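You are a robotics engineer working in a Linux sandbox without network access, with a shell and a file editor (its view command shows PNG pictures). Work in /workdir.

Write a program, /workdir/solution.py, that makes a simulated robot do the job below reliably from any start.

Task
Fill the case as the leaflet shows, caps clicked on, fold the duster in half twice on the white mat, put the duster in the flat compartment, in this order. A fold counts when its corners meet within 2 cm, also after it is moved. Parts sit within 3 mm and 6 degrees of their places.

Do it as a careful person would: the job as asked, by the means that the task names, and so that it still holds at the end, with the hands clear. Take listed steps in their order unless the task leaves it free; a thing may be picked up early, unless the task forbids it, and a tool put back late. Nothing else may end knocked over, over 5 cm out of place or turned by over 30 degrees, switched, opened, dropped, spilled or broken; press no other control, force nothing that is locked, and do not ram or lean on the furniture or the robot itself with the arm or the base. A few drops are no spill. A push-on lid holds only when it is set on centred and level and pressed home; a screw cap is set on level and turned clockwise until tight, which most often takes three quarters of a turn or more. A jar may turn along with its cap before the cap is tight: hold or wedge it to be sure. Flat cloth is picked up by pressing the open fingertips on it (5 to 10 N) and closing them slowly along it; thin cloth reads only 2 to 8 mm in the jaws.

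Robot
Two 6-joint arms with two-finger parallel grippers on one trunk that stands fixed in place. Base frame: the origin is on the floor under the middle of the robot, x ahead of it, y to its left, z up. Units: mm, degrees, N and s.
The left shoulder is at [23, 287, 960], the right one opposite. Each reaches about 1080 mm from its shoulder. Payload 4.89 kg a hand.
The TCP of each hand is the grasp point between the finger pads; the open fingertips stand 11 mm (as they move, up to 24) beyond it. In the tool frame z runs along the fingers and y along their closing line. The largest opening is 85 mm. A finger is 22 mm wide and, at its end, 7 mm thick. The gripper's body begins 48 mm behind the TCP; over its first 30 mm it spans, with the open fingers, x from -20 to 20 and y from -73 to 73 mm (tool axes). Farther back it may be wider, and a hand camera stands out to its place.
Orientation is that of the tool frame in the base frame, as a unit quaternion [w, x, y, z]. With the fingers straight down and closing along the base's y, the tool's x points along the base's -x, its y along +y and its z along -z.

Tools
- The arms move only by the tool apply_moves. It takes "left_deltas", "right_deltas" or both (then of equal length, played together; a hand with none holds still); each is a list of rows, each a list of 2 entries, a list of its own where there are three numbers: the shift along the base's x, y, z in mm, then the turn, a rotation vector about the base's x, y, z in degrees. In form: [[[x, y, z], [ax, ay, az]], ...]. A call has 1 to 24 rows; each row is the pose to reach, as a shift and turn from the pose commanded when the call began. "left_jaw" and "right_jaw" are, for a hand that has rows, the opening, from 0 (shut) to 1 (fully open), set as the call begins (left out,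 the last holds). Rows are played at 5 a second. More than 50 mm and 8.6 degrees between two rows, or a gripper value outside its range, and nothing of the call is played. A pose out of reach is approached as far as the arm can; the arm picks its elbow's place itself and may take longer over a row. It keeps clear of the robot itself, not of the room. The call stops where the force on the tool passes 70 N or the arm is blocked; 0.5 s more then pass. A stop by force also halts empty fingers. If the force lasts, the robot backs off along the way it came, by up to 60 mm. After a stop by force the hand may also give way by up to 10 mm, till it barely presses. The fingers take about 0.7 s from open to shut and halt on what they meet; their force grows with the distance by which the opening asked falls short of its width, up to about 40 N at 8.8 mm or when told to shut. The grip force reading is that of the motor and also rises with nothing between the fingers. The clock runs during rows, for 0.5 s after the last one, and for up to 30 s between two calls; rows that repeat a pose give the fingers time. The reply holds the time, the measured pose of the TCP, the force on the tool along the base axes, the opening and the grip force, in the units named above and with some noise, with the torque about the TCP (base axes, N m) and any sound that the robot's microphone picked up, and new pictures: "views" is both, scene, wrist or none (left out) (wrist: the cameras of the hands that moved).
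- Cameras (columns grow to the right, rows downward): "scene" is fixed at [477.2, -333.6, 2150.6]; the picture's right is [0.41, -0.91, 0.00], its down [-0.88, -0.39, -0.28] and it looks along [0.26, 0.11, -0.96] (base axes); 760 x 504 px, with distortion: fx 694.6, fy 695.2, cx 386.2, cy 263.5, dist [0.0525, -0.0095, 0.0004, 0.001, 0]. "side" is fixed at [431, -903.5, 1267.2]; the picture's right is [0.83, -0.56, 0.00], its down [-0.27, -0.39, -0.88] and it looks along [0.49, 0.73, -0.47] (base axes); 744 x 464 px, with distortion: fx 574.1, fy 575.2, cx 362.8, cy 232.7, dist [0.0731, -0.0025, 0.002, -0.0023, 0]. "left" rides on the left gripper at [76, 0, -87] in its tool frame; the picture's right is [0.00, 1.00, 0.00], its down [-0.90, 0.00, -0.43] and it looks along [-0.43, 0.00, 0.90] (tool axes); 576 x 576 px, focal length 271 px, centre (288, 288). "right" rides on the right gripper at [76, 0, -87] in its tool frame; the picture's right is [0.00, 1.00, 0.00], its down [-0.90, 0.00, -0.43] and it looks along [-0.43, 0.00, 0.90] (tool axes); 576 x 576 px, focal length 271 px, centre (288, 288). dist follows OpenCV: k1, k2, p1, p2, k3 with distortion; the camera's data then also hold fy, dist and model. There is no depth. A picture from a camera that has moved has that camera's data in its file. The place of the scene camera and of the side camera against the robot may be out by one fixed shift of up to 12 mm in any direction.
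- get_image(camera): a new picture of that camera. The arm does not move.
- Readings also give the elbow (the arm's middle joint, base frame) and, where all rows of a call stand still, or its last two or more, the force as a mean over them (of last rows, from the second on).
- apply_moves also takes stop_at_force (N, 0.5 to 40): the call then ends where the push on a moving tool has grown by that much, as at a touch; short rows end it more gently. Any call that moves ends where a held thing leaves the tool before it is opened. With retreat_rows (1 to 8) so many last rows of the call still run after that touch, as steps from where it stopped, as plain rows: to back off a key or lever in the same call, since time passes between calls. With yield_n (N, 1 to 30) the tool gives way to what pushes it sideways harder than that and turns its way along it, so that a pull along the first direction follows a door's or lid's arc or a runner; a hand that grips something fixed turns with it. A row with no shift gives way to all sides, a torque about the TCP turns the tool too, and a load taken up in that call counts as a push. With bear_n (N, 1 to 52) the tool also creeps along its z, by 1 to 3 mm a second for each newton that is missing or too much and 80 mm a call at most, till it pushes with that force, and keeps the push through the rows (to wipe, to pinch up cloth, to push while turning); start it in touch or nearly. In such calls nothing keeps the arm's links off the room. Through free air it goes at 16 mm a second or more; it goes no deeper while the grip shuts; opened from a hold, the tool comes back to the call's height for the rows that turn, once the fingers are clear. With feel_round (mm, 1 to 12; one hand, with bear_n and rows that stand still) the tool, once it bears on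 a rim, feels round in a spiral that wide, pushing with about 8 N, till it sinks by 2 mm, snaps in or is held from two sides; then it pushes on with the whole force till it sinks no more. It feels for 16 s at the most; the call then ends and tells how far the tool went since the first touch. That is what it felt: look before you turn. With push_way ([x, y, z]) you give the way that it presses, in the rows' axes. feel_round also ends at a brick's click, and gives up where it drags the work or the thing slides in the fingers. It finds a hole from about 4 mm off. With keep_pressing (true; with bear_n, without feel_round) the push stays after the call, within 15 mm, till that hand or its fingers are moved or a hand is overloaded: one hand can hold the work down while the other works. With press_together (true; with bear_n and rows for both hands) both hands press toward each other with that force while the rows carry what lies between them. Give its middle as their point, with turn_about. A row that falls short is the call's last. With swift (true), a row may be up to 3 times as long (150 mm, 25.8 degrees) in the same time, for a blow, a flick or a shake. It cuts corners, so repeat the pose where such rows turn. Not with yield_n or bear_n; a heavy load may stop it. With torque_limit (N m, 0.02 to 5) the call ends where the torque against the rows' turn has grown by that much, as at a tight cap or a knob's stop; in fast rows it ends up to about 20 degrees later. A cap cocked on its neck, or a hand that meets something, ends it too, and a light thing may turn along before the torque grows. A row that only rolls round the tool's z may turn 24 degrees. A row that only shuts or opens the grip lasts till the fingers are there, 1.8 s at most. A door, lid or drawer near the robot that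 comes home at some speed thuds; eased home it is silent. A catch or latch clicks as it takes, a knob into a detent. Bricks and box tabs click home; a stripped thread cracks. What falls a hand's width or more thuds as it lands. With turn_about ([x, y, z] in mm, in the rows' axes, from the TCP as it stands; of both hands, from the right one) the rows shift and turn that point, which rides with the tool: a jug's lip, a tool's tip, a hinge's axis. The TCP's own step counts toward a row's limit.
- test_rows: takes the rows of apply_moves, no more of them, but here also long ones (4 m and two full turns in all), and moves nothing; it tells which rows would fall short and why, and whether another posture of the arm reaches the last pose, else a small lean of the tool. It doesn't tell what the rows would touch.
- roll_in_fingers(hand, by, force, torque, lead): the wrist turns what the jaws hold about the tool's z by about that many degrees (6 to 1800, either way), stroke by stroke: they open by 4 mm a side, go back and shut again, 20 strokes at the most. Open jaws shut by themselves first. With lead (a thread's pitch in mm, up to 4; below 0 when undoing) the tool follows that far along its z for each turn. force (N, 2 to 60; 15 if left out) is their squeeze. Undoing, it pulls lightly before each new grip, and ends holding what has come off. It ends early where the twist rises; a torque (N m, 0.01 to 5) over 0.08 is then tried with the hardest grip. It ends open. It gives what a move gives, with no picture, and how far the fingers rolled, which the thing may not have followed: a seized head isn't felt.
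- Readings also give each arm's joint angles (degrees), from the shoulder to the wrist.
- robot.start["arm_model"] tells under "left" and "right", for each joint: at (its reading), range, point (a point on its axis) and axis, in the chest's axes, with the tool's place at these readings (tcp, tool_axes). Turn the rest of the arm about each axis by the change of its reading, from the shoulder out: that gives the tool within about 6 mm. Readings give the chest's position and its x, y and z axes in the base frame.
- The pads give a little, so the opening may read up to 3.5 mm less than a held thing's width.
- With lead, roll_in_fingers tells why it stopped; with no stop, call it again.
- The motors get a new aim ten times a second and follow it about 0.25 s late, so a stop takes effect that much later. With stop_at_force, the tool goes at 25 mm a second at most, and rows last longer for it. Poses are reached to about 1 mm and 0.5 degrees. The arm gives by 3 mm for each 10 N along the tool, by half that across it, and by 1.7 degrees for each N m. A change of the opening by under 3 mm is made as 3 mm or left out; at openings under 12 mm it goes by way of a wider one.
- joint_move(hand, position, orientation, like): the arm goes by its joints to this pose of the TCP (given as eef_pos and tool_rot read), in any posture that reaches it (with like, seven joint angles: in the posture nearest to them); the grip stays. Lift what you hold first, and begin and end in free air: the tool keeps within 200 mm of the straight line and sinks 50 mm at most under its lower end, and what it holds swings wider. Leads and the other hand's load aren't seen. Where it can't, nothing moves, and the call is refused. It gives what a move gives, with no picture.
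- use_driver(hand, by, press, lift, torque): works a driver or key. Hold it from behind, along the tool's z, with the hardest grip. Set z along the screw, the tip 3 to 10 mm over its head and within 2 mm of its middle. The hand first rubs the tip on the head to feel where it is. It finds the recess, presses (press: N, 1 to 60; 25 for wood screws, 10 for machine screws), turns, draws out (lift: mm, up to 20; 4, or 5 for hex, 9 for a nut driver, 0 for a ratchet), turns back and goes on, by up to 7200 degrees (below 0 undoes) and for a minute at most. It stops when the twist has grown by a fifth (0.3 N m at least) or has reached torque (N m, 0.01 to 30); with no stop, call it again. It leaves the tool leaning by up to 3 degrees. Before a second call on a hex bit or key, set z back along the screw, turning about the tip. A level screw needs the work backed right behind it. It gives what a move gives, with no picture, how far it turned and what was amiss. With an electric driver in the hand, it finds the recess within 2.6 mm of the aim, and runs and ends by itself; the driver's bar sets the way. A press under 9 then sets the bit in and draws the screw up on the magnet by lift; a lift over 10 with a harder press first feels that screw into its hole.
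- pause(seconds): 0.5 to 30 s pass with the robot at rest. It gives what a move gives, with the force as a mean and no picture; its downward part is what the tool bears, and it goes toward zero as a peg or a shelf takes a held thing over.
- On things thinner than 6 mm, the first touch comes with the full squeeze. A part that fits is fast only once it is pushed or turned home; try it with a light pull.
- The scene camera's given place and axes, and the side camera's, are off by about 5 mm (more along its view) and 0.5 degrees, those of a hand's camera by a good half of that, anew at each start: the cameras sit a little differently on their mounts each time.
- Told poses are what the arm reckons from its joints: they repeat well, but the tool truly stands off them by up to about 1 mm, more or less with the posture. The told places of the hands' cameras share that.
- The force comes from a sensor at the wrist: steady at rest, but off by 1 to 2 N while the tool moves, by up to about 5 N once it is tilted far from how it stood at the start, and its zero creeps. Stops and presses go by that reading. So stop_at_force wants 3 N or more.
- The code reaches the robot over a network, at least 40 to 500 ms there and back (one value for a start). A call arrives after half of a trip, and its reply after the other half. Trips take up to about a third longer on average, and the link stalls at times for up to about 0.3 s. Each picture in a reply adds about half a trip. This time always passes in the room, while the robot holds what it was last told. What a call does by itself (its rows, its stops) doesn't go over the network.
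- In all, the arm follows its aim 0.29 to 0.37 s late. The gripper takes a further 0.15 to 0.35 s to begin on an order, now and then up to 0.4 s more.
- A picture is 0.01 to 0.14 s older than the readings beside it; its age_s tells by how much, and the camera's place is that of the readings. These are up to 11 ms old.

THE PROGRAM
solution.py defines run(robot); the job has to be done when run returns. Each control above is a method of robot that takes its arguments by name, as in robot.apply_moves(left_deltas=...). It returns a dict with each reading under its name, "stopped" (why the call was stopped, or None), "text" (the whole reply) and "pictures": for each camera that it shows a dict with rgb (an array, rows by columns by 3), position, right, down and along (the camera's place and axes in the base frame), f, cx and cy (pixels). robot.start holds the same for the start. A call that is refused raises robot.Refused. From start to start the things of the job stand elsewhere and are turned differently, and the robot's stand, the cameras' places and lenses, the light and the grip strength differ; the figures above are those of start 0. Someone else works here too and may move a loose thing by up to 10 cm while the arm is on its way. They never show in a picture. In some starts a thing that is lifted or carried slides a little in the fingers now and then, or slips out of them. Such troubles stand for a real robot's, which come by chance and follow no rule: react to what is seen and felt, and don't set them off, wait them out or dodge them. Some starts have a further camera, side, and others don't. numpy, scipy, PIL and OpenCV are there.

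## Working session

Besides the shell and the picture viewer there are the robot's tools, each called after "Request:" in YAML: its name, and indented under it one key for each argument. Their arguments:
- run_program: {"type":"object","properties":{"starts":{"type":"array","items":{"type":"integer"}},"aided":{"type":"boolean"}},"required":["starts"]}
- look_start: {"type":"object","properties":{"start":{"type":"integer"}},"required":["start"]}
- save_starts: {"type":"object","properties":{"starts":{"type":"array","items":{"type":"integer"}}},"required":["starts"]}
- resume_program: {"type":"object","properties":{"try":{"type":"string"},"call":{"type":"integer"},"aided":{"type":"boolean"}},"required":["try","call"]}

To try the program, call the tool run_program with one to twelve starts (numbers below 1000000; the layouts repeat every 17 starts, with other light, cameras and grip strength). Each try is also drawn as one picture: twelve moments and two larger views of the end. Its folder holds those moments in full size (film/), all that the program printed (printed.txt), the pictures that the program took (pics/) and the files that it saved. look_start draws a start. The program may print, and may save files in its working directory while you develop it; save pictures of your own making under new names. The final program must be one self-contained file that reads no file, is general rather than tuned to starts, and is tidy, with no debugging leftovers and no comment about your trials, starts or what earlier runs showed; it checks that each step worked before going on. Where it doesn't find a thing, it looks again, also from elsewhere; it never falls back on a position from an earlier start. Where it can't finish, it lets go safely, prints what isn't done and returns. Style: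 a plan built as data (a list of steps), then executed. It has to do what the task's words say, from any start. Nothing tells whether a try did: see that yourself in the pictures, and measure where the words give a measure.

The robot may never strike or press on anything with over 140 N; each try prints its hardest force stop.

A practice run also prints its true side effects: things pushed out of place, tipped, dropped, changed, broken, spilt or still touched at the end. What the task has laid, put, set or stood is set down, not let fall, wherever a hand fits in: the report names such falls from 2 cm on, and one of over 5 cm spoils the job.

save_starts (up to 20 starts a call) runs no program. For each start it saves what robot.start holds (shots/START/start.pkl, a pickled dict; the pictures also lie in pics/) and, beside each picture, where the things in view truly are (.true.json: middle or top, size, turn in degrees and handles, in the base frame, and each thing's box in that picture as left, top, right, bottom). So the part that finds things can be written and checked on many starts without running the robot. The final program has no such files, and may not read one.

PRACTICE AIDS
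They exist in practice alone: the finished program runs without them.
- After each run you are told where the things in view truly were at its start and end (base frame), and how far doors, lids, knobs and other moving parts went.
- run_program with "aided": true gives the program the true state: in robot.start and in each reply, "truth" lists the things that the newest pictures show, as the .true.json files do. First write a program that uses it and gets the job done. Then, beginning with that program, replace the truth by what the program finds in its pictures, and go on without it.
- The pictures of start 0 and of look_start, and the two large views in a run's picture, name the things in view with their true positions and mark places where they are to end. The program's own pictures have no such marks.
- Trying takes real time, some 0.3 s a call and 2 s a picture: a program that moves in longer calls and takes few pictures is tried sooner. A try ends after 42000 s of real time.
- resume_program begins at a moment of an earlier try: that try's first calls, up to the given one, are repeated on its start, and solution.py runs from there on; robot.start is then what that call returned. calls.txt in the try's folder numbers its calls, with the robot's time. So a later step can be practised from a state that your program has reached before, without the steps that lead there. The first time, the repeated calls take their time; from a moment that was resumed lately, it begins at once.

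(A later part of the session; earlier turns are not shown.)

View /workdir/tmp/m.png

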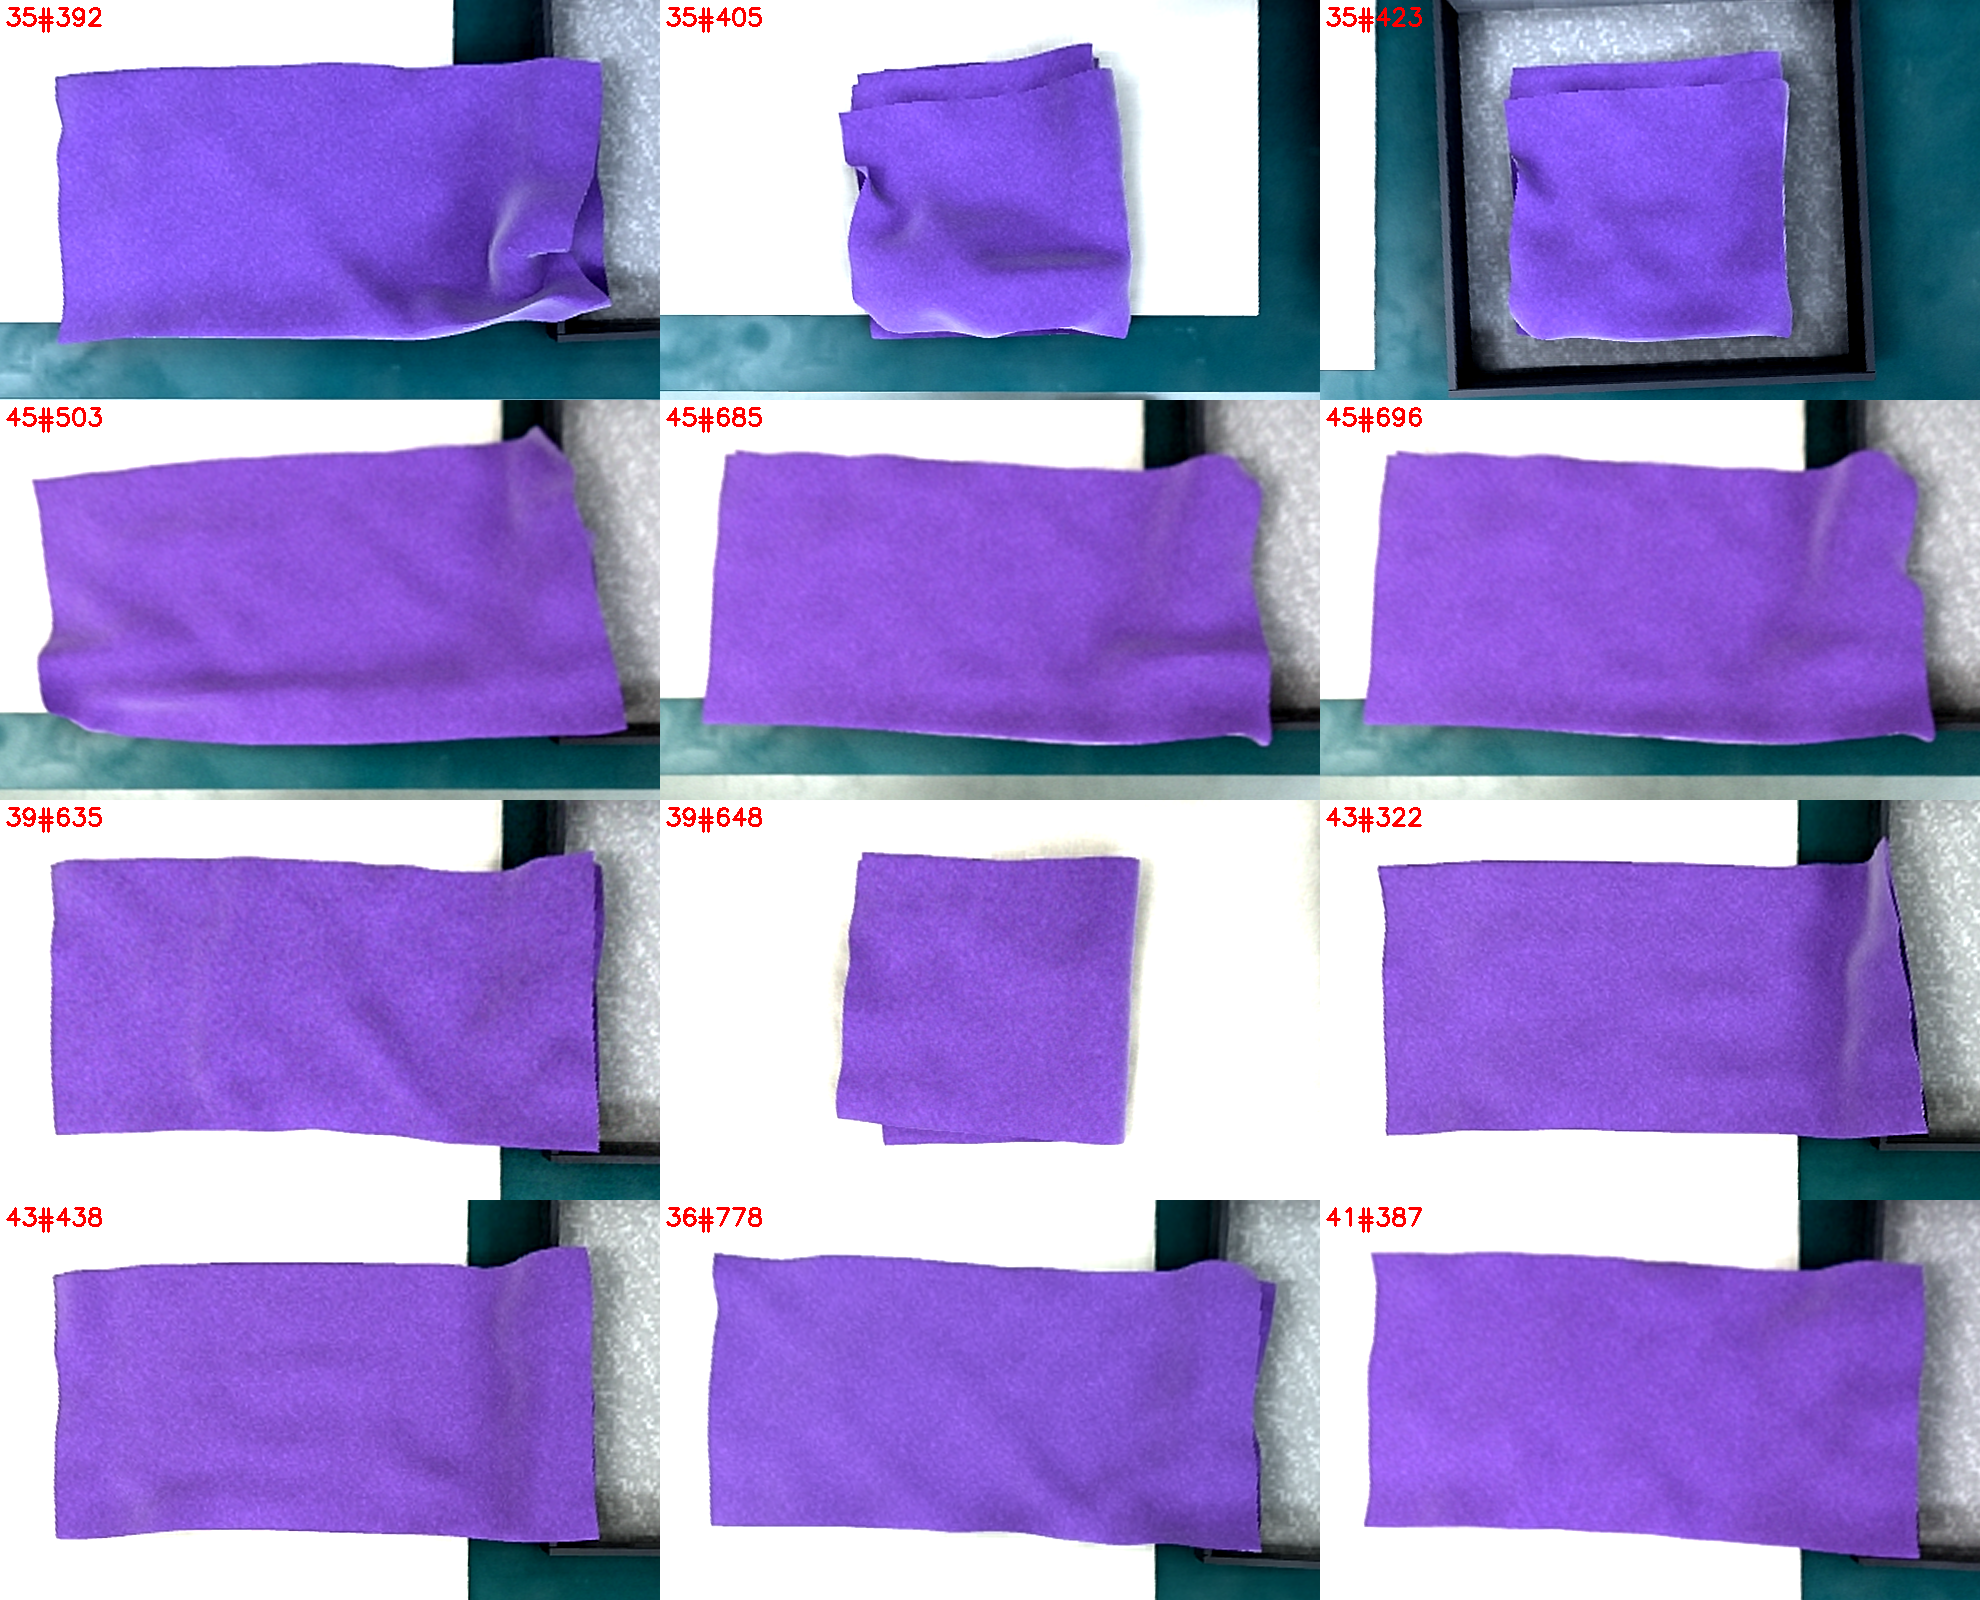

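```bash
cd /workdir; cat build.sh; wc -l src/*.py; cat src/g_duster.py
```

```text
#!/bin/bash
# ./build.sh            -> clean program ; ./build.sh exp/x.py -> with dev hooks (+ experiment overriding run)
cd /workdir
if [ -z "$1" ]; then cat src/*.py > solution.py; else cat src/*.py exp/dev.py "$@" > solution.py; fi
python3 -c "exec(compile(open('solution.py').read(),'solution.py','exec'))" && wc -l solution.py; date
  134 src/a_base.py
  225 src/b_rig.py
   94 src/c_set.py
  200 src/d_vision.py
  423 src/e_bench.py
  172 src/f_outline.py
  533 src/g_duster.py
   58 src/z_plan.py
 1839 total


# ---------------------------------------------------------------- handling the duster

FLOOR = TABLE + 2  # top of the mat
SIDES = {LEFT: 1, RIGHT: -1}
OTHER = {LEFT: RIGHT, RIGHT: LEFT}
PLY = 0.65  # thickness of one layer under a fingertip
BOTH_PLIES = 1.8  # least opening that the jaws read with two layers in them
LINE = 80.0  # bearing from the right hand to the left when they lay the duster out
LEDGE = CASE[1] / 2 - 5  # inner face of the case's wall that is next to the mat, in the case's axes
READY = {hand: (vec(640, 400 * side, 1100), tool(-20 * side, 10))  # far enough out to turn level beside the body
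         for hand, side in SIDES.items()}
SLANT = 55.0  # of the hand that reaches under the duster's end
OVERHANG = 16.0  # of that end over the wall


def tilt(way, angle):
    """The turn that swings the fingertips of an upright hand towards a direction."""
    return Rotation.from_rotvec(at(heading(bearing(way) - 90), 0) * angle, degrees=True)


@dataclass
class Grip:
    """How a hand stands on the cloth."""
    spot: np.ndarray  # between the open fingers
    inward: np.ndarray  # along the closing line, towards the bulk of the cloth
    upright: Rotation
    cost: float = 0.0
    rise: float = 0.0  # by how much the inner finger stands above the outer one

    def stance(self, gap, height=0.0, ahead=0.0):
        """The tool pose that has the fingertips at a height above the mat and `ahead` inwards of the spot."""
        rotation = tilt(self.inward, np.degrees(np.arctan(self.rise / (max(gap, 14) + 7)))) * self.upright
        width = rotation.apply(vec(1, 0, 0))
        lowest = width * (-11 * np.clip(width[2] / 0.15, -1, 1))
        tips = at(self.spot + self.inward * ahead, FLOOR + height) - lowest
        return tips - rotation.apply(UP) * fingertips(gap), rotation


class Duster:
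    """Spreads, folds and moves the duster. Creases stay in it, so its corners are never pinched."""

    def __init__(self, rig, bench):
        self.rig, self.bench = rig, bench
        self.mat = None
        self.outline = None  # as last seen with the hands clear
        self.holding = set()
        self.pitches = {}  # at which each hand took the corner that it holds
        self.rounds = 0  # how often the duster has been hung up and laid out
        self.blanks = 0  # how often in a row the hand has come up empty from it

    # ---- looking

    def sight_mat(self, middle, distance, yaw):
        self.rig.travel({LEFT: self.rig.viewpoint(LEFT, at(middle, FLOOR), distance, yaw)}, LEVEL + 30, dwell=1)
        view = self.rig.view(LEFT)
        return view, mat_edges(view, middle)

    def locate_mat(self):
        """Find the mat, and by its edges how the left hand's camera sits."""
        rig = self.rig
        rig.travel({RIGHT: PARKED[RIGHT]}, LEVEL + 30)
        beside = self.bench.case.middle + (0, 300)
        guesses = [find_mat(rig.view("scene"), *WORKSPACE, 6), beside, beside + (0, 150), beside - (120, 0)]
        for guess in (guess for guess in guesses if guess is not None):
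            middle = find_mat(self.sight_mat(guess, 480, 0)[0], guess, 380, 3)
            if middle is None:
                continue
            sightings = [self.sight_mat(middle, *pose) for pose in ((400, -65), (330, 65), (390, 0))]
            if all(len(edges) > 15 for _, edges in sightings):
                mount, pose, misfit = fit_mount(sightings, mat_errors, [*middle, 0])
                if misfit < 2.5:
                    rig.mounts[LEFT], self.mat = mount, pose[:2]
                    return
        raise Trouble("the mat was not found")

    def view(self, target, distance):
        """A picture from above a place, with both hands empty and out of the way."""
        goals = {LEFT: self.rig.viewpoint(LEFT, at(target, FLOOR), distance, 0), RIGHT: PARKED[RIGHT]}
        self.rig.travel(goals, LEVEL, jaw=JAW_MAX, dwell=1)
        return self.rig.view(LEFT)

    def look(self, target, distance, height=1):
        """Take the duster's outline from above a place, for edges that lie `height` above the mat."""
        self.outline = Outline(Plan(self.view(target, distance), target, 340, FLOOR + height))
        return self.outline

    def find(self):
        """Take the duster's outline wherever it lies."""
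        mat, compartment = self.mat, self.bench.case.place(COMPARTMENT)
        for place in (mat + (-15, 0), compartment, mat + (0, 220), mat + (150, 0)):
            with contextlib.suppress(Trouble):
                return self.outline if self.look(place, 400).whole else self.look(self.outline.middle, 460)
        raise Trouble("the duster was not found")

    def follow_case(self, view=None):
        """Measure the case anew, in a picture at hand if that shows its dots."""
        middle = self.bench.case.place(DOTS["yellow"])
        dots = view and find_dots(view, middle, 60)
        for distance in (270, 420):
            if len(dots or ()) < 3:
                view = self.view(middle - (40, 0), distance)
                dots = find_dots(view, middle, 200)
        if not dots:
            raise Trouble("the case is no longer in sight")
        self.bench.case = case_from(view, dots)
        return self.bench.case

    # ---- holding

    def tips(self, hand):
        return self.rig.position(hand) + self.rig.rotation(hand).apply(UP) * TIP

    def yaw(self, hand):
        return bearing(self.rig.rotation(hand).apply(vec(0, 1, 0))) - 90

    def holds(self, hands):
        return all(self.rig.gap(hand) > 0.45 for hand in hands)

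    def plan_grip(self, hand, spot, inward, yaw, swings=(0,)):
        """The easiest way to close a hand along `inward` at a spot, turned to the side of `yaw`; or None."""
        arm, options = self.rig.arms[hand], []
        side = 90 * np.sign(wrap(yaw - bearing(inward)))
        for swing, lean in itertools.product(swings, range(-36, 37, 4)):
            grip = Grip(spot, heading(bearing(inward) + swing), tool(bearing(inward) + swing + side, lean))
            pose = grip.stance(50)
            if arm.slack(*pose) > 12 and abs(arm.twist(*pose)) < 166:
                room = self.bench.clearance(*pose, 56, self.mat + (190, 0))
                grip.cost = abs(swing) + abs(lean) + 10 * max(10 - room, 0)
                options += [grip] * (room > 2)
        return min(options, key=lambda grip: grip.cost, default=None)

    def bear(self, grips, gap, ahead=0.0, force=10, **options):
        """Set the jaws and slide the hands, while they press on the cloth; returns why they stopped early."""
        paths = {}
        for hand, grip in grips.items():
            position, rotation = grip.stance(gap, ahead=ahead)
            shortening = max(fingertips(self.rig.gap(hand)) - fingertips(gap), 0)
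            paths[hand] = [(at(position, self.rig.position(hand)[2] - shortening), rotation)]
        return self.rig.move(paths, jaw=gap, bear_n=force, push_way=DOWN, **options)

    def load(self, hand, inward):
        """The moment about the fingertips that tips the hand along a direction, and the force that it bears."""
        force = self.rig.force(hand)
        moment = 1000 * np.array(self.rig.reading[hand + "_torque"]) - np.cross(
            self.tips(hand) - self.rig.position(hand), force)
        return vec(moment @ at(heading(bearing(inward) + 90), 0), force[2])

    def set_down(self, grips, opening):
        """Press the open fingertips on the cloth, and tip each hand until both its fingers bear alike."""
        if self.rig.travel({hand: grip.stance(opening, 40) for hand, grip in grips.items()}, LEVEL - 30, jaw=opening):
            return False
        self.rig.move({hand: [grip.stance(opening, grip.rise + 5)] for hand, grip in grips.items()}, step=22, dwell=2)
        idle = {hand: self.load(hand, grip.inward) for hand, grip in grips.items()}
        for _ in range(5):
            self.bear(grips, opening, dwell=2)
            loads = {hand: self.load(hand, grip.inward) - idle[hand] for hand, grip in grips.items()}
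            outer = {hand: np.clip(moment / max(force, 1) / (opening / 2 + 3.5), -1, 1)
                     for hand, (moment, force) in loads.items()}
            for hand, grip in grips.items():
                grip.rise -= 0.6 * outer[hand]
            if max(map(abs, outer.values())) < 0.6:
                break
        self.holding.update(grips)
        return True

    def pinch(self, grips, opening, inwards=0.0):
        """Pinch up a pleat of the top layer with each hand; returns whether all hold one.

        With `inwards` at 1 only the outer finger travels, at 0 both do.
        """
        if not self.set_down(grips, opening):
            return False
        for share, force, dwell in ((0.75, 10, 1), (0.5, 10, 1), (0.27, 10, 1), (0.11, 8, 2), (0, 6, 3)):
            self.bear(grips, share * opening, inwards * (1 - share) * opening / 2, force, dwell=dwell)
        return self.holds(grips)

    def carry(self, paths, held=None, **options):
        """Move the fingertips along paths of (point, rotation); returns whether the cloth stayed in."""
        poses = {hand: [] for hand in paths}
        for hand, path in paths.items():
            for point, rotation in path:
                rotation = self.rig.arms[hand].eased(point - rotation.apply(UP) * TIP, rotation, 30)
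                poses[hand].append((point - rotation.apply(UP) * TIP, rotation))
        self.rig.move(poses, **options)
        return self.holds(held or paths)

    def let_go(self, hands=HANDS, opening=24):
        hands = [hand for hand in hands if hand in self.holding]
        if hands:
            self.rig.stay(hands, jaw=opening, dwell=2)
            self.rig.shift(hands, UP * 60, step=30)
            self.holding.difference_update(hands)

    def point_down(self, hands):
        goals = {hand: READY[hand] for hand in hands if self.rig.rotation(hand).apply(UP)[2] > -0.5}
        if goals:
            self.rig.travel(goals, LEVEL)

    def put_down(self):
        """Let go, after laying out on the mat whatever still hangs from a hand."""
        for hand in sorted(self.holding, key=lambda hand: (self.holds([hand]), -self.tips(hand)[2])):
            if self.holding == {hand} and self.holds([hand]) and self.tips(hand)[2] > FLOOR + 60:
                radial, other = self.rig.arms[hand].radial(self.mat), OTHER[hand]
                self.point_down([other])
                self.rig.travel({other: PARKED[other]}, LEVEL + 100)
                self.carry({hand: [(at(self.mat - heading(radial) * 30 + heading(radial + 90) * aside, FLOOR + height),
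                                    tool(radial)) for aside, height in ((-110, 400), (-110, 320), (130, 30))]})
            self.let_go([hand], 50)
        self.point_down(HANDS)

    # ---- spreading

    def hanger(self):
        """Where both hands can hold the duster up, as nearly above the mat as they reach."""
        place, base = np.clip(self.mat - (70, 0), (640, 130), (760, 165)), self.rig.arms[RIGHT].base[:2]
        while norm(place - base) > 875:
            place = place + heading(-125) * 5
        return at(place, FLOOR + min(780 + 885 - norm(place - base), 820))

    def ahead(self):
        return np.mean([arm.radial(self.hanger()) for arm in self.rig.arms.values()])

    def aloft(self, hand, yaw, pitch):
        """A hand that points at the hanger, by `yaw` from its own side and by `pitch` from below."""
        return tool(self.ahead() - SIDES[hand] * yaw, 90 + pitch)

    def wheeled(self, hand, phase):
        """How a hand stands once it has gone up its side of the wheel by `phase`.

        A corner is never turned quite downwards: the duster then droops like a tent, and does not twist.
        """
        if hand not in self.pitches:
            return self.aloft(hand, 22, np.interp(phase, (0, 180), (36, -10)))
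        roll = Rotation.from_rotvec(at(heading(self.ahead()), 0) * SIDES[hand] * min(phase, 130), degrees=True)
        return roll * self.aloft(hand, np.interp(phase, (0, 90), (15, 0)), self.pitches[hand])

    def pluck(self, outline):
        """Take the duster well inside its outline with the left hand, and hang it up.

        Where there is a choice it is taken near the robot, so that it is next hung by its other diagonal.
        """
        rig, arm, depth = self.rig, self.rig.arms[LEFT], 60 + 15 * self.blanks
        places = sorted(outline.middle + np.mgrid[-120:121:6, -120:121:6].reshape(2, -1).T,
                        key=lambda spot: -min(outline.depth(spot), depth - (spot - outline.middle) @ (0.02, 0.01)))
        across = heading(bearing(fit_line(outline.points)[1]) + 90 + 60 * self.blanks)
        grips = (self.plan_grip(LEFT, spot, across, arm.radial(spot), (0, 30, -30, 90)) for spot in places[:200:5])
        grip = next(filter(None, grips), None)
        if grip is None:
            raise Trouble("the duster lies where no hand fits in")
        self.holding.add(LEFT)
        self.pitches.clear()
        for height in (25, 16, 7) * (outline.cover < 0.3):
            rig.travel({LEFT: grip.stance(0, 80)}, LEVEL - 30, jaw=56)
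            rig.go(LEFT, *grip.stance(0, height), step=20, dwell=1)
            rig.stay([LEFT], jaw=0, dwell=2)
            if rig.gap(LEFT) > 1.1:
                break
        else:
            self.pinch({LEFT: grip}, 56)
        lifted = self.holds([LEFT]) and self.carry({LEFT: [(at(grip.spot, FLOOR + 330), grip.upright)]})
        self.blanks = 0 if lifted else self.blanks + 1
        top = self.hanger() - UP * 60, self.wheeled(LEFT, 180)
        return lifted and self.carry({LEFT: [top], RIGHT: [READY[RIGHT]]}, held=[LEFT])

    def inspect(self, hand):
        """Look from three sides at what hangs from the other hand, once it has come to rest; None if nothing does."""
        rig, top = self.rig, self.tips(OTHER[hand])
        for below in (min(310, top[2] - FLOOR - 450), 190):
            views = []
            for sight in (64, 27, -10):
                rotation = self.aloft(hand, 18 + sight / 3, 0)
                eye = top - at(heading(self.ahead() - SIDES[hand] * sight) * 260, below)
                rig.go(hand, eye - rotation.apply(CAMERA), rotation, jaw=JAW_MAX, dwell=1)
                if not views:
                    rig.call("pause", seconds=5)
                views.append(rig.view(hand))
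            dangle = Dangle(views, top)
            if dangle.end is not None:
                return dangle
        return None

    def catch(self, hand, dangle, tented, depth):
        """Take the hanging duster's lowest corner by its faces, from below; a tent's corner is not turned over."""
        rig, arm = self.rig, self.rig.arms[hand]
        nominal = bearing(dangle.offset) - 90 * SIDES[hand]
        wanted = SIDES[hand] * (self.ahead() - nominal - wrap(dangle.bearing - nominal, 180))
        period, hold = 360 if tented else 180, dangle.inside(depth)

        def cost(angles):
            rotation = self.aloft(hand, *angles)
            poses = [(hold - at(rotation.apply(UP) * back, 15), rotation) for back in (12, 150)]
            strain = sum(max(20 - arm.slack(*pose), 0) + max(arm.skew(*pose) - 55, 0) + max(arm.bend(*pose) - 268, 0)
                         for pose in poses)
            return abs(wrap(angles[0] - wanted, period)) - 1.5 * angles[1] + 5 * strain

        yaw, self.pitches[hand] = min(itertools.product(range(-20, 71, 5), range(16, 37, 4)), key=cost)
        rotation = self.aloft(hand, yaw, self.pitches[hand])
        along = rotation.apply(UP)
        position = hold - along * 12
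        rig.move({hand: [(position - at(unit(along[:2]) * back, below), rotation)
                         for back, below in ((125, 20), (65, 25))]}, jaw=70)
        rig.go(hand, position, rotation, step=24, dwell=1)
        for opening, dwell in ((25, 1), (0, 3)):
            rig.stay([hand], jaw=opening, dwell=dwell)
        self.holding.add(hand)
        return self.holds([hand])

    def wheel(self, lower, last, span):
        """Turn the hands round each other, with the duster between them; at 90 degrees they are level."""
        paths = {hand: [] for hand in HANDS}
        for hand, angle in itertools.product(HANDS, range(30, last + 1, 15)):
            phase = angle if hand == lower else 180 - angle
            down, aside = heading(phase) * span / 2
            paths[hand].append((self.hanger() + at(heading(self.ahead() + 90 * SIDES[hand]) * aside, -down - span / 2),
                                self.wheeled(hand, phase)))
        return self.carry(paths)

    def hang_by_diagonal(self):
        """Pass the duster from hand to hand by its lowest end, until it droops evenly from two opposite corners."""
        hand, misses, diagonals, others = RIGHT, 0, 0, 0
        while misses < 3 and others < 5:
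            dangle = self.inspect(hand)
            if not (dangle and self.holds([OTHER[hand]])):
                break
            droop = dangle.offset[:2] @ heading(self.ahead() + 90 * SIDES[hand])
            tented = OTHER[hand] in self.pitches and (droop > 20 or diagonals > 2)
            misses = 0 if self.catch(hand, dangle, tented, BITE + 20 * misses) else misses + 1
            if not misses:
                span = norm(self.tips(LEFT) - self.tips(RIGHT))
                diagonal = span > 1.11 * SIDE and self.rig.gap(hand) < 3.5
                if tented and diagonal:
                    return self.wheel(hand, 90, span)
                if not self.wheel(hand, 165, span - 14):
                    break
                hand, diagonals, others = OTHER[hand], diagonals + diagonal, others + (not diagonal)
            self.rig.stay([hand], jaw=60, dwell=2)
            self.rig.shift([hand], at(self.rig.rotation(hand).apply(UP) * -130, -10))
            self.holding.discard(hand)
        return False

    def lay_triangle(self):
        """Lay the duster down from its diagonal, with both free corners towards the robot."""
        span, room = norm(self.tips(LEFT) - self.tips(RIGHT)), ramp(self.mat[0], 480, 760)

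        def follow(stations, **options):
            return self.carry({hand: [(at(self.mat + (ahead, 32 + side * span / 2), FLOOR + height),
                                       turn("y", -pitch * room) * tool(-90 * side, lean))
                                      for ahead, height, pitch, lean in stations]
                               for hand, side in SIDES.items()}, **options)

        back = max(-200, 280 - self.mat[0])
        return (follow([(back, 330, 45, 24), (back, 205, 30, 24)], dwell=3)
                and follow([(back + 20, 175, 25, 24), (-20, 26, 0, 10), (0, 18, 0, 10)], step=30))

    def stroke(self, start, end, gap=20):
        """Draw the top layer along with the left hand's fingertips."""
        rig, arm = self.rig, self.rig.arms[LEFT]
        for lean in sorted(range(-36, 37, 4), key=abs):
            first, last = (Grip(spot, heading(arm.radial(start) + 90), tool(arm.radial(start), lean))
                           for spot in (start, end))
            if min(arm.slack(*first.stance(gap)), arm.slack(*last.stance(gap))) > 12:
                break
        rig.travel({LEFT: first.stance(gap, 30)}, LEVEL - 30, jaw=gap)
        rig.go(LEFT, *first.stance(gap, 4), step=20, dwell=2)
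        force = 3 + float(np.clip(rig.force(LEFT)[2], 0, 2))
        self.bear({LEFT: first}, gap, force=force, dwell=3)
        for _ in range(3):
            if not self.bear({LEFT: last}, gap, force=force, step=12, dwell=1):
                break
        rig.shift([LEFT], UP * 70, step=25)

    def unroll(self):
        """Push the flap that lies on top outwards, so that its fold rolls away, until it falls open."""
        self.let_go(opening=30)
        least = 0.42
        for margin in (32, 35, 40, None):
            outline = self.look(self.mat + (-5, 30), 430)
            corner, fold = outline.ear()
            depth, way = norm(corner - fold), unit(corner - fold)
            if not margin or depth < EAR or outline.cover < least or not outline.whole:
                break
            inside, short = (depth - 85, 40) if depth > 150 else (depth - margin, 28)
            self.stroke(fold - way * inside, fold + way * (inside - 2 * short))
            least = max(outline.cover + 0.02, 0.66)

    def lies_flat(self):
        return self.outline.flat(11 + self.rounds) and norm(self.outline.middle - self.mat - (10, 30)) < 70

    def spread(self):
        """Work the duster flat on the mat."""
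        self.put_down()
        self.find()
        if self.lies_flat():
            return
        self.rounds += 1
        if not (self.pluck(self.outline) and self.hang_by_diagonal() and self.lay_triangle()):
            raise Trouble("it could not be hung up by two corners")
        self.unroll()
        if not self.lies_flat():
            raise Trouble("it does not lie flat")

    # ---- folding

    def lay_halves(self, end, line, span, raised):
        """Lay the halves that hang from both hands down towards the robot, the right hand staying `raised`."""
        def follow(stations, **options):
            return self.carry({hand: [(at(end + heading(line - 90) * ahead + heading(line) * (side * span / 2 + left),
                                          FLOOR + height + raised * (side < 0)), tool(line + 90 + 90 * side))
                                      for ahead, left, height in stations] for hand, side in SIDES.items()}, **options)

        lift = {hand: [(at(self.tips(hand), FLOOR + 165), tool(self.yaw(hand)))] for hand in HANDS}
        slew = 0.27 * raised  # the halves hang square to the line between the hands
        return (self.carry(lift, step=30) and follow([(143, slew, 165)], step=30)
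                and follow([(150, slew, 134)], step=20, dwell=3)
                and follow([(116, slew, 108), (24, 0, 12), (0, 0, 6)], step=22))

    def halve(self):
        """Lift the duster by its middle line, so that the halves hang together, and lay them on the mat.

        They are then shifted until one end stands out over the case's wall, where a finger gets under it.
        """
        case = self.follow_case()
        a, b, c, d = min((np.roll(self.outline.square(), k, 0) for k in range(4)),
                         key=lambda q: abs(wrap(bearing(q[2] + q[3] - q[0] - q[1]) - LINE)))
        spine, inward = (c + d - a - b) / 2, unit(b + c - a - d)
        span = norm(spine) - 40
        grips = {hand: self.plan_grip(hand, (a + b + c + d) / 4 + unit(spine) * side * span / 2, inward,
                                      bearing(-side * spine)) for hand, side in SIDES.items()}
        end = case.place((-143, LEDGE - OVERHANG + norm(spine) / 2))
        if not (all(grips.values()) and self.pinch(grips, 44)
                and self.lay_halves(vec(max(end[0], self.mat[0] - 140), self.mat[1] - 25), 90, span - 2, 0)
                and self.lay_halves(end, case.yaw + 90, span - 3, WALL - FLOOR)):
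            raise Trouble("the duster slipped from the fingers")
        self.let_go()
        self.check_halves()

    def check_halves(self):
        if self.look(self.bench.case.place((-85, LEDGE + 70)), 300, 4).misfit(SIDE - 2, SIDE / 2 - 3) > 13:
            raise Trouble("the halves do not lie on each other")

    def take_end(self):
        """Slip a finger under the end that stands out over the case's wall, and shut the other on it.

        Returns the hand's lean.
        """
        rig, view = self.rig, self.outline.plan.view
        a, b = self.outline.corners()[:2]
        case, rim = self.follow_case(view), view.on_plane(view.project(at(b + (a - b) * 0.45, FLOOR + 4)), WALL)
        (along, across), slant, low = case.local(rim), tilt(heading(case.yaw + 90), SLANT), BED + 6.5
        if not (3 < LEDGE - across < 45 and abs(along - COMPARTMENT[0]) < 50):
            raise Trouble("the duster's end does not lie on the wall")

        def pose(before, z, gap=44):
            rotation = slant * tool(case.yaw, lean)
            edge = at(case.place((along, LEDGE - before)), z) + slant.apply(UP) * 11 * np.sin(np.radians(lean))
            return edge + rotation.apply(vec(0, gap / 2, -fingertips(gap))), rotation

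        outside = LEDGE - across + 10
        for lean in range(0, 40, 2):
            if rig.arms[LEFT].slack(*pose(outside, low + 30)) > 12:
                break
        rig.travel({LEFT: pose(outside, low + 30)}, LEVEL - 30, jaw=44)
        rig.move({LEFT: [pose(outside, low + 8), pose(outside, low)]}, step=12, dwell=1)
        rig.go(LEFT, *pose(12, low), step=7, dwell=1)
        rig.go(LEFT, *pose(3.5, WALL + 1.5, 0), jaw=0, dwell=3)
        self.holding.add(LEFT)
        return lean

    def quarter(self):
        """Take the end that lies on the wall by its faces, and fold it over onto the other end."""
        rig, lean = self.rig, self.take_end()
        if rig.gap(LEFT) < BOTH_PLIES:
            self.let_go(opening=30)
            self.check_halves()
            lean = self.take_end()
        if rig.gap(LEFT) < BOTH_PLIES:
            raise Trouble("not both layers of its end came into the jaws")
        c, d = self.outline.corners()[2:]
        first = self.bench.case.yaw + 90
        swing = wrap(bearing(c - d) + 90 - first)
        way = heading(first + swing)
        start, end = self.tips(LEFT)[:2], c + (d - c) * 0.45
        arc = ((0.08, 58, 30), (0.25, 84, 8), (0.48, 96, -12), (0.72, 80, -32), (0.91, 44, -45), (1, 11, -45))
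        path = [(at(start + (end - start) * f, FLOOR + z),
                 tilt(heading(first + swing * f), angle) * tool(first + swing * f - 90, lean * max(1 - 1.4 * f, 0)))
                for f, z, angle in arc]
        if not self.carry({LEFT: path}, step=28, dwell=1):
            raise Trouble("the duster's end slipped from the fingers")
        rig.shift([LEFT], rig.rotation(LEFT).apply(vec(0, -10, 0)), jaw=20, dwell=2)
        rig.shift([LEFT], at(way * 36, 8), step=12)
        self.let_go()
        self.check_quarters((c + d) / 2 - way * 60, 4, 10.5)

    def check_quarters(self, place, height, tolerance):
        outline = self.look(place, 240, height)
        if outline.shortfall() > 15 or outline.misfit(SIDE / 2, SIDE / 2) > tolerance or outline.rumpled():
            raise Trouble("the quarters do not lie on each other")

    def take_fold(self, depth):
        """Pin the folded duster `depth` inside its second fold, and sweep that fold up with the other finger."""
        a, b = self.outline.corners()[:2]
        inward, opening = heading(bearing(b - a) + 90), 44
        grip = self.plan_grip(LEFT, (a + b) / 2 + inward * (depth - opening / 2), inward, bearing(inward) - 90)
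        if not grip:
            raise Trouble("the duster lies where no hand fits in")
        grip.rise = 4 * PLY
        if not self.set_down({LEFT: grip}, opening):
            return False
        grip.rise -= 0.3
        for gap in (36, 28, 20, 12, 5, 0):
            self.bear({LEFT: grip}, gap, (opening - gap) / 2, dwell=1 if gap else 3)
        self.carry({LEFT: [(at(self.tips(LEFT)[:2] - inward * 6, FLOOR + 12), grip.upright)]}, step=6, dwell=3)
        return self.rig.gap(LEFT) > 2.2

    def stow(self):
        """Draw the folded duster by its second fold into the compartment."""
        case = self.follow_case()
        for depth in (23, 27, 31):
            if self.take_fold(depth):
                break
            self.let_go(opening=14)
            self.check_quarters(self.outline.middle, 4, 12)
        else:
            raise Trouble("the folded duster could not be taken up")
        self.carry({LEFT: [(at(case.place(COMPARTMENT + (-7, aside)), z), tool(case.yaw))
                           for aside, z in ((150, FLOOR + 45), (0, FLOOR + 45), (-50, BED + 10))]}, step=20)
        self.let_go(opening=14)
        self.check_quarters(case.place(COMPARTMENT), 7, 12)
        beyond = np.abs(self.follow_case(self.outline.plan.view).local(self.outline.points) - COMPARTMENT) - HOLLOW / 2
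        if beyond.max() > 2:
            raise Trouble("the duster does not lie inside the compartment")
```

```bash
cd /workdir; cat src/z_plan.py; cat src/f_outline.py; cat exp/x_cloth.py; cat exp/x_none.py
```

```text
# ---------------------------------------------------------------- the job

@dataclass
class Step:
    """One step of the job. Its action checks its own work, and raises Trouble where that is amiss."""
    label: str
    worker: str
    action: str
    arguments: tuple = ()
    back_to: str = ""  # the step from which to go on after such trouble, if not this one


SPREAD = "spread the duster"
PLAN = [
    Step("find the case", "bench", "locate_case"),
    Step("find the parts", "bench", "survey"),
    Step("put the tube in", "bench", "seat", ("tube",)),
    Step("put the bottle in", "bench", "seat", ("bottle",)),
    Step("put the blower in", "bench", "seat", ("blower",)),
    Step("put the blue eyepiece in", "bench", "seat", ("blue eyepiece",)),
    Step("put the yellow eyepiece in", "bench", "seat", ("yellow eyepiece",)),
    Step("put the red eyepiece in", "bench", "seat", ("red eyepiece",)),
    Step("cap the bottle", "bench", "cap", ("teal cap", "bottle")),
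    Step("cap the tube", "bench", "cap", ("green cap", "tube")),
    Step("cap the blue eyepiece", "bench", "cap", ("white cap", "blue eyepiece")),
    Step("cap the yellow eyepiece", "bench", "cap", ("white cap", "yellow eyepiece")),
    Step("cap the red eyepiece", "bench", "cap", ("white cap", "red eyepiece")),
    Step("find the mat", "duster", "locate_mat"),
    Step(SPREAD, "duster", "spread"),
    Step("fold the duster in half", "duster", "halve", back_to=SPREAD),
    Step("fold it in half again", "duster", "quarter", back_to=SPREAD),
    Step("put it in the compartment", "duster", "stow", back_to=SPREAD),
]
RETRIES = 9


def run(robot):
    rig = Rig(robot)
    bench = Bench(rig)
    duster = Duster(rig, bench)
    workers, labels = {"bench": bench, "duster": duster}, [step.label for step in PLAN]
    index, retries = 0, RETRIES
    while index < len(PLAN):
        step = PLAN[index]
        try:
            getattr(workers[step.worker], step.action)(*step.arguments)
            index += 1
        except (Trouble, ValueError, robot.Refused) as trouble:
            print(f"Could not {step.label}: {trouble}.")
            if not retries:
                break
            index, retries = labels.index(step.back_to or step.label), retries - 1
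    for finish in (bench.put_down, duster.put_down, lambda: rig.travel(PARKED, LEVEL + 100)):
        with contextlib.suppress(robot.Refused):
            finish()
    print("Not done: " + "; ".join(labels[index:]) if labels[index:] else "Done.")


# ---------------------------------------------------------------- the duster's outline

SIDE = 270.0  # side of the duster
EAR = 70.0  # a corner that is turned over by less than this falls open when the duster is lifted
BITE = 19.0  # how far from its end the hanging duster is taken


def purple_mask(rgb, seen, least):
    """Where a picture is more purple than `least`, after white balance."""
    rgb = cv2.GaussianBlur(rgb.astype(np.float32), (0, 0), 0.8)
    grey = rgb.min(-1)
    white = np.median(rgb[seen & (grey >= np.percentile(grey[seen], 90))], axis=0)
    r, g, b = np.moveaxis(rgb * (200 / np.maximum(white, 1)), -1, 0)
    mask = ((r + b) / 2 - g > least * (g + 25)) & (r > 0.97 * g) & (b > (1 + least / 2) * g) & (r < 1.25 * b)
    return cv2.morphologyEx((mask & seen).astype(np.uint8), cv2.MORPH_CLOSE, np.ones((3, 3)))


def fit_line(points):
    """A point on the line through the points, and its direction from the first to the last."""
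    middle = points.mean(0)
    along = np.linalg.svd(points - middle, full_matrices=False)[2][0]
    return middle, along * np.sign(along @ (points[-1] - points[0]))


def meet(first, second):
    return first[0] + first[1] * cross2(second[0] - first[0], second[1]) / (cross2(first[1], second[1]) + 1e-9)


class Outline:
    """The duster's silhouette on the table, counter-clockwise in steps of 1 mm."""

    def __init__(self, plan):
        self.plan = plan
        contours, _ = cv2.findContours(purple_mask(plan.rgb, plan.seen, 0.16), cv2.RETR_EXTERNAL, cv2.CHAIN_APPROX_NONE)
        largest = max(contours, key=cv2.contourArea, default=None)
        if largest is None or cv2.contourArea(largest) * plan.scale ** 2 < 2500:
            raise Trouble("the duster is not in view")
        hidden = cv2.dilate((~plan.seen).astype(np.uint8), np.ones((7, 7)))
        self.whole = not hidden[largest[:, 0, 1], largest[:, 0, 0]].any()
        points = plan.place(largest[:, 0])
        if cross2(points, np.roll(points, -1, 0)).sum() < 0:
            points = points[::-1]
        points = np.mean([np.roll(points, k, 0) for k in (-2, -1, 0, 1, 2)], axis=0)
        loop = np.vstack([points, points[:1]])
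        run = np.concatenate([[0], np.cumsum(np.linalg.norm(np.diff(loop, axis=0), axis=1))])
        self.points = np.column_stack([np.interp(np.arange(0, run[-1]), run, loop[:, k]) for k in (0, 1)])
        moments = cv2.moments(self.points.astype(np.float32))
        self.cover = moments["m00"] / SIDE ** 2
        self.middle = vec(moments["m10"], moments["m01"]) / moments["m00"]

    def point(self, index):
        return self.points[index % len(self.points)]

    def depth(self, place):
        """How far inside the outline a place lies."""
        return cv2.pointPolygonTest(self.points.astype(np.float32), tuple(map(float, place)), True)

    def nearest(self, place):
        return int(np.linalg.norm(self.points - place, axis=1).argmin())

    def box(self):
        """The corners of the smallest enclosing oblong that is nearly square, counter-clockwise."""
        frames = [np.array([heading(angle), heading(angle + 90)]) for angle in np.arange(0, 90, 0.5)]
        frame = min(frames, key=lambda frame: np.sum(np.ptp(self.points @ frame.T, axis=0) ** 4))
        local = self.points @ frame.T
        return [np.where(far, local.max(0), local.min(0)) @ frame for far in ((0, 0), (1, 0), (1, 1), (0, 1))]

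    def ear(self):
        """The corner of the enclosing square that is missing most, and the place on the fold that cuts it off."""
        corner = min(self.box(), key=self.depth)
        return corner, self.point(self.nearest(corner) + np.arange(-12, 13)).mean(0)

    def corners(self):
        """The corners of the four-sided shape that fits the outline, counter-clockwise from the near right."""
        box = cv2.boxPoints(cv2.minAreaRect(self.points.astype(np.float32))).astype(float)
        box = np.array(sorted(box, key=lambda corner: bearing(corner - self.middle)))
        sides = []
        for first, last in zip(box, np.roll(box, -1, 0)):
            side = first, unit(last - first)
            between = np.abs((self.points - (first + last) / 2) @ side[1]) < 0.42 * norm(last - first)
            for band in (18, 9, 5):
                near = between & (np.abs(cross2(self.points - side[0], side[1])) < band)
                side = fit_line(self.points[near]) if near.sum() > 30 else side
            sides.append(side)
        return np.array([meet(sides[i - 1], sides[i]) for i in range(4)])

    def square(self):
        """The corners, with the far one, which may be turned up, where the other three put it."""
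        corners = self.corners()
        far = corners[:, 0].argmax()
        corners[far] = corners[far - 1] + corners[far - 3] - corners[far - 2]
        return corners

    def flat(self, tolerance):
        """Whether the duster lies spread out, but for an ear at its far corner."""
        return self.misfit(SIDE - 4, SIDE - 4, EAR) < tolerance

    def misfit(self, length, width, ear=0.0):
        """By how many millimetres the outline misses an oblong of this size, at its worst."""
        corners = self.square() if ear else self.corners()
        sides = np.linalg.norm(corners - np.roll(corners, 1, 0), axis=1)
        sizes = min(np.abs(sides - np.roll([length, width] * 2, k)).max() for k in (0, 1))
        gaps = [abs(self.depth(corner)) for corner in sorted(corners, key=lambda corner: -corner[0])]
        ear = min(ear, gaps[0])
        gaps[0] -= ear
        lacking = (length * width - ear ** 2 - self.cover * SIDE ** 2) / (length + width)
        return max(sizes, *gaps, lacking, 99 * (not self.whole))

    def rumpled(self):
        """Whether an edge or a sharp crease runs across the inner part."""
        shade = np.log1p(cv2.GaussianBlur(self.plan.rgb.mean(-1), (0, 0), 1.0))
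        inside = cv2.fillPoly(np.zeros(shade.shape, np.uint8), [self.plan.cell(self.points).astype(np.int32)], 1)
        return (cv2.erode(inside, np.ones((57, 57))) * (np.hypot(*np.gradient(shade)) > 0.045)).sum() > 35

    def shortfall(self):
        """By how much the top layer ends short of the far left corner.

        Its edge shows as a sharp end to the shadow that it casts on the layer below.
        """
        far_right, corner, near_left = self.corners()[1:]
        along, inward = unit(near_left - corner), unit(far_right - corner)
        grey, (run, depth) = self.plan.rgb.mean(-1), np.mgrid[10:100, 0:49]
        rises = []
        for slant in np.arange(-0.2, 0.21, 0.02):
            cells = self.plan.cell(corner + run[..., None] * along + (depth + slant * run)[..., None] * inward)
            shade = np.log1p(cv2.remap(grey, cells.astype(np.float32), None, cv2.INTER_LINEAR))
            rises.append(np.percentile(shade[:, 4:] - shade[:, :-4], 35, axis=0) * (depth[0, 4:] + slant * 100 > 4))
        rise = np.max(rises, axis=0)
        edges = [i + 2 for i in range(3, len(rise)) if rise[i] >= max(0.06, *rise[i - 3:i + 4])]
        return max(edges, default=0)


def silhouette(view):
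    """The duster in a picture, with the thin line that it makes where it is seen edge-on."""
    mask, grey = purple_mask(view.rgb, view.free > 0, 0.08), view.rgb.min(-1)
    thin = cv2.morphologyEx(grey, cv2.MORPH_BLACKHAT, np.ones((7, 7))) > 0.12 * grey + 8
    return mask | (thin & cv2.dilate(cv2.erode(mask, np.ones((3, 3))), np.ones((61, 61))) & view.free)


class Dangle:
    """The lowest end of the hanging duster, carved out of space by pictures from several sides."""

    def __init__(self, views, top):
        points = top + np.mgrid[-130:131:2.5, -130:131:2.5, -410:-90:2.5].reshape(3, -1).T
        masks = [cv2.dilate(silhouette(view), np.ones((7, 7))) for view in views]
        for view, mask in zip(views, masks):
            column, row = np.clip(view.project(points).round().astype(int), 0, len(mask) - 1).T
            points = points[mask[row, column] > 0]
        self.end = None
        if len(points) < 200:
            return
        end = points[points[:, 2] < np.sort(points[:, 2])[3] + 4].mean(0)
        shell = points[np.abs(np.linalg.norm(points - end, axis=1) - 28) < 6]
        if not len(shell):
            return
        self.end, self.inward, self.offset = end, unit(shell.mean(0) - end), end - top
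        hold = self.inside(BITE)
        sights = np.array([bearing(hold - view.position) for view in views])
        widths = []
        for view, mask, sight in zip(views, masks, sights):
            line = hold + np.arange(-40, 41)[:, None] * at(heading(sight + 90), 0)
            inside = view.sample(view.project(line), mask) > 0
            widths.append(inside[40:].cumprod().sum() + inside[39::-1].cumprod().sum() - 8)
        bearings = np.arange(-90, 90, 5)
        shares = np.abs(np.sin(np.radians(bearings[:, None] - sights)))
        sizes = np.clip(shares @ widths / (shares ** 2).sum(1), 25, 60)
        self.bearing = bearings[((shares * sizes[:, None] - widths) ** 2).sum(1).argmin()]  # of the end's face

    def inside(self, depth):
        return self.end + self.inward * depth

RETRIES=1
def _tops(s):
    s.tops={n:BED+KINDS[n].height+3 for n in HOLES}
Bench.pretend=_tops
PLAN=PLAN[:1]+[Step('pretend','bench','pretend')]+PLAN[13:]
```

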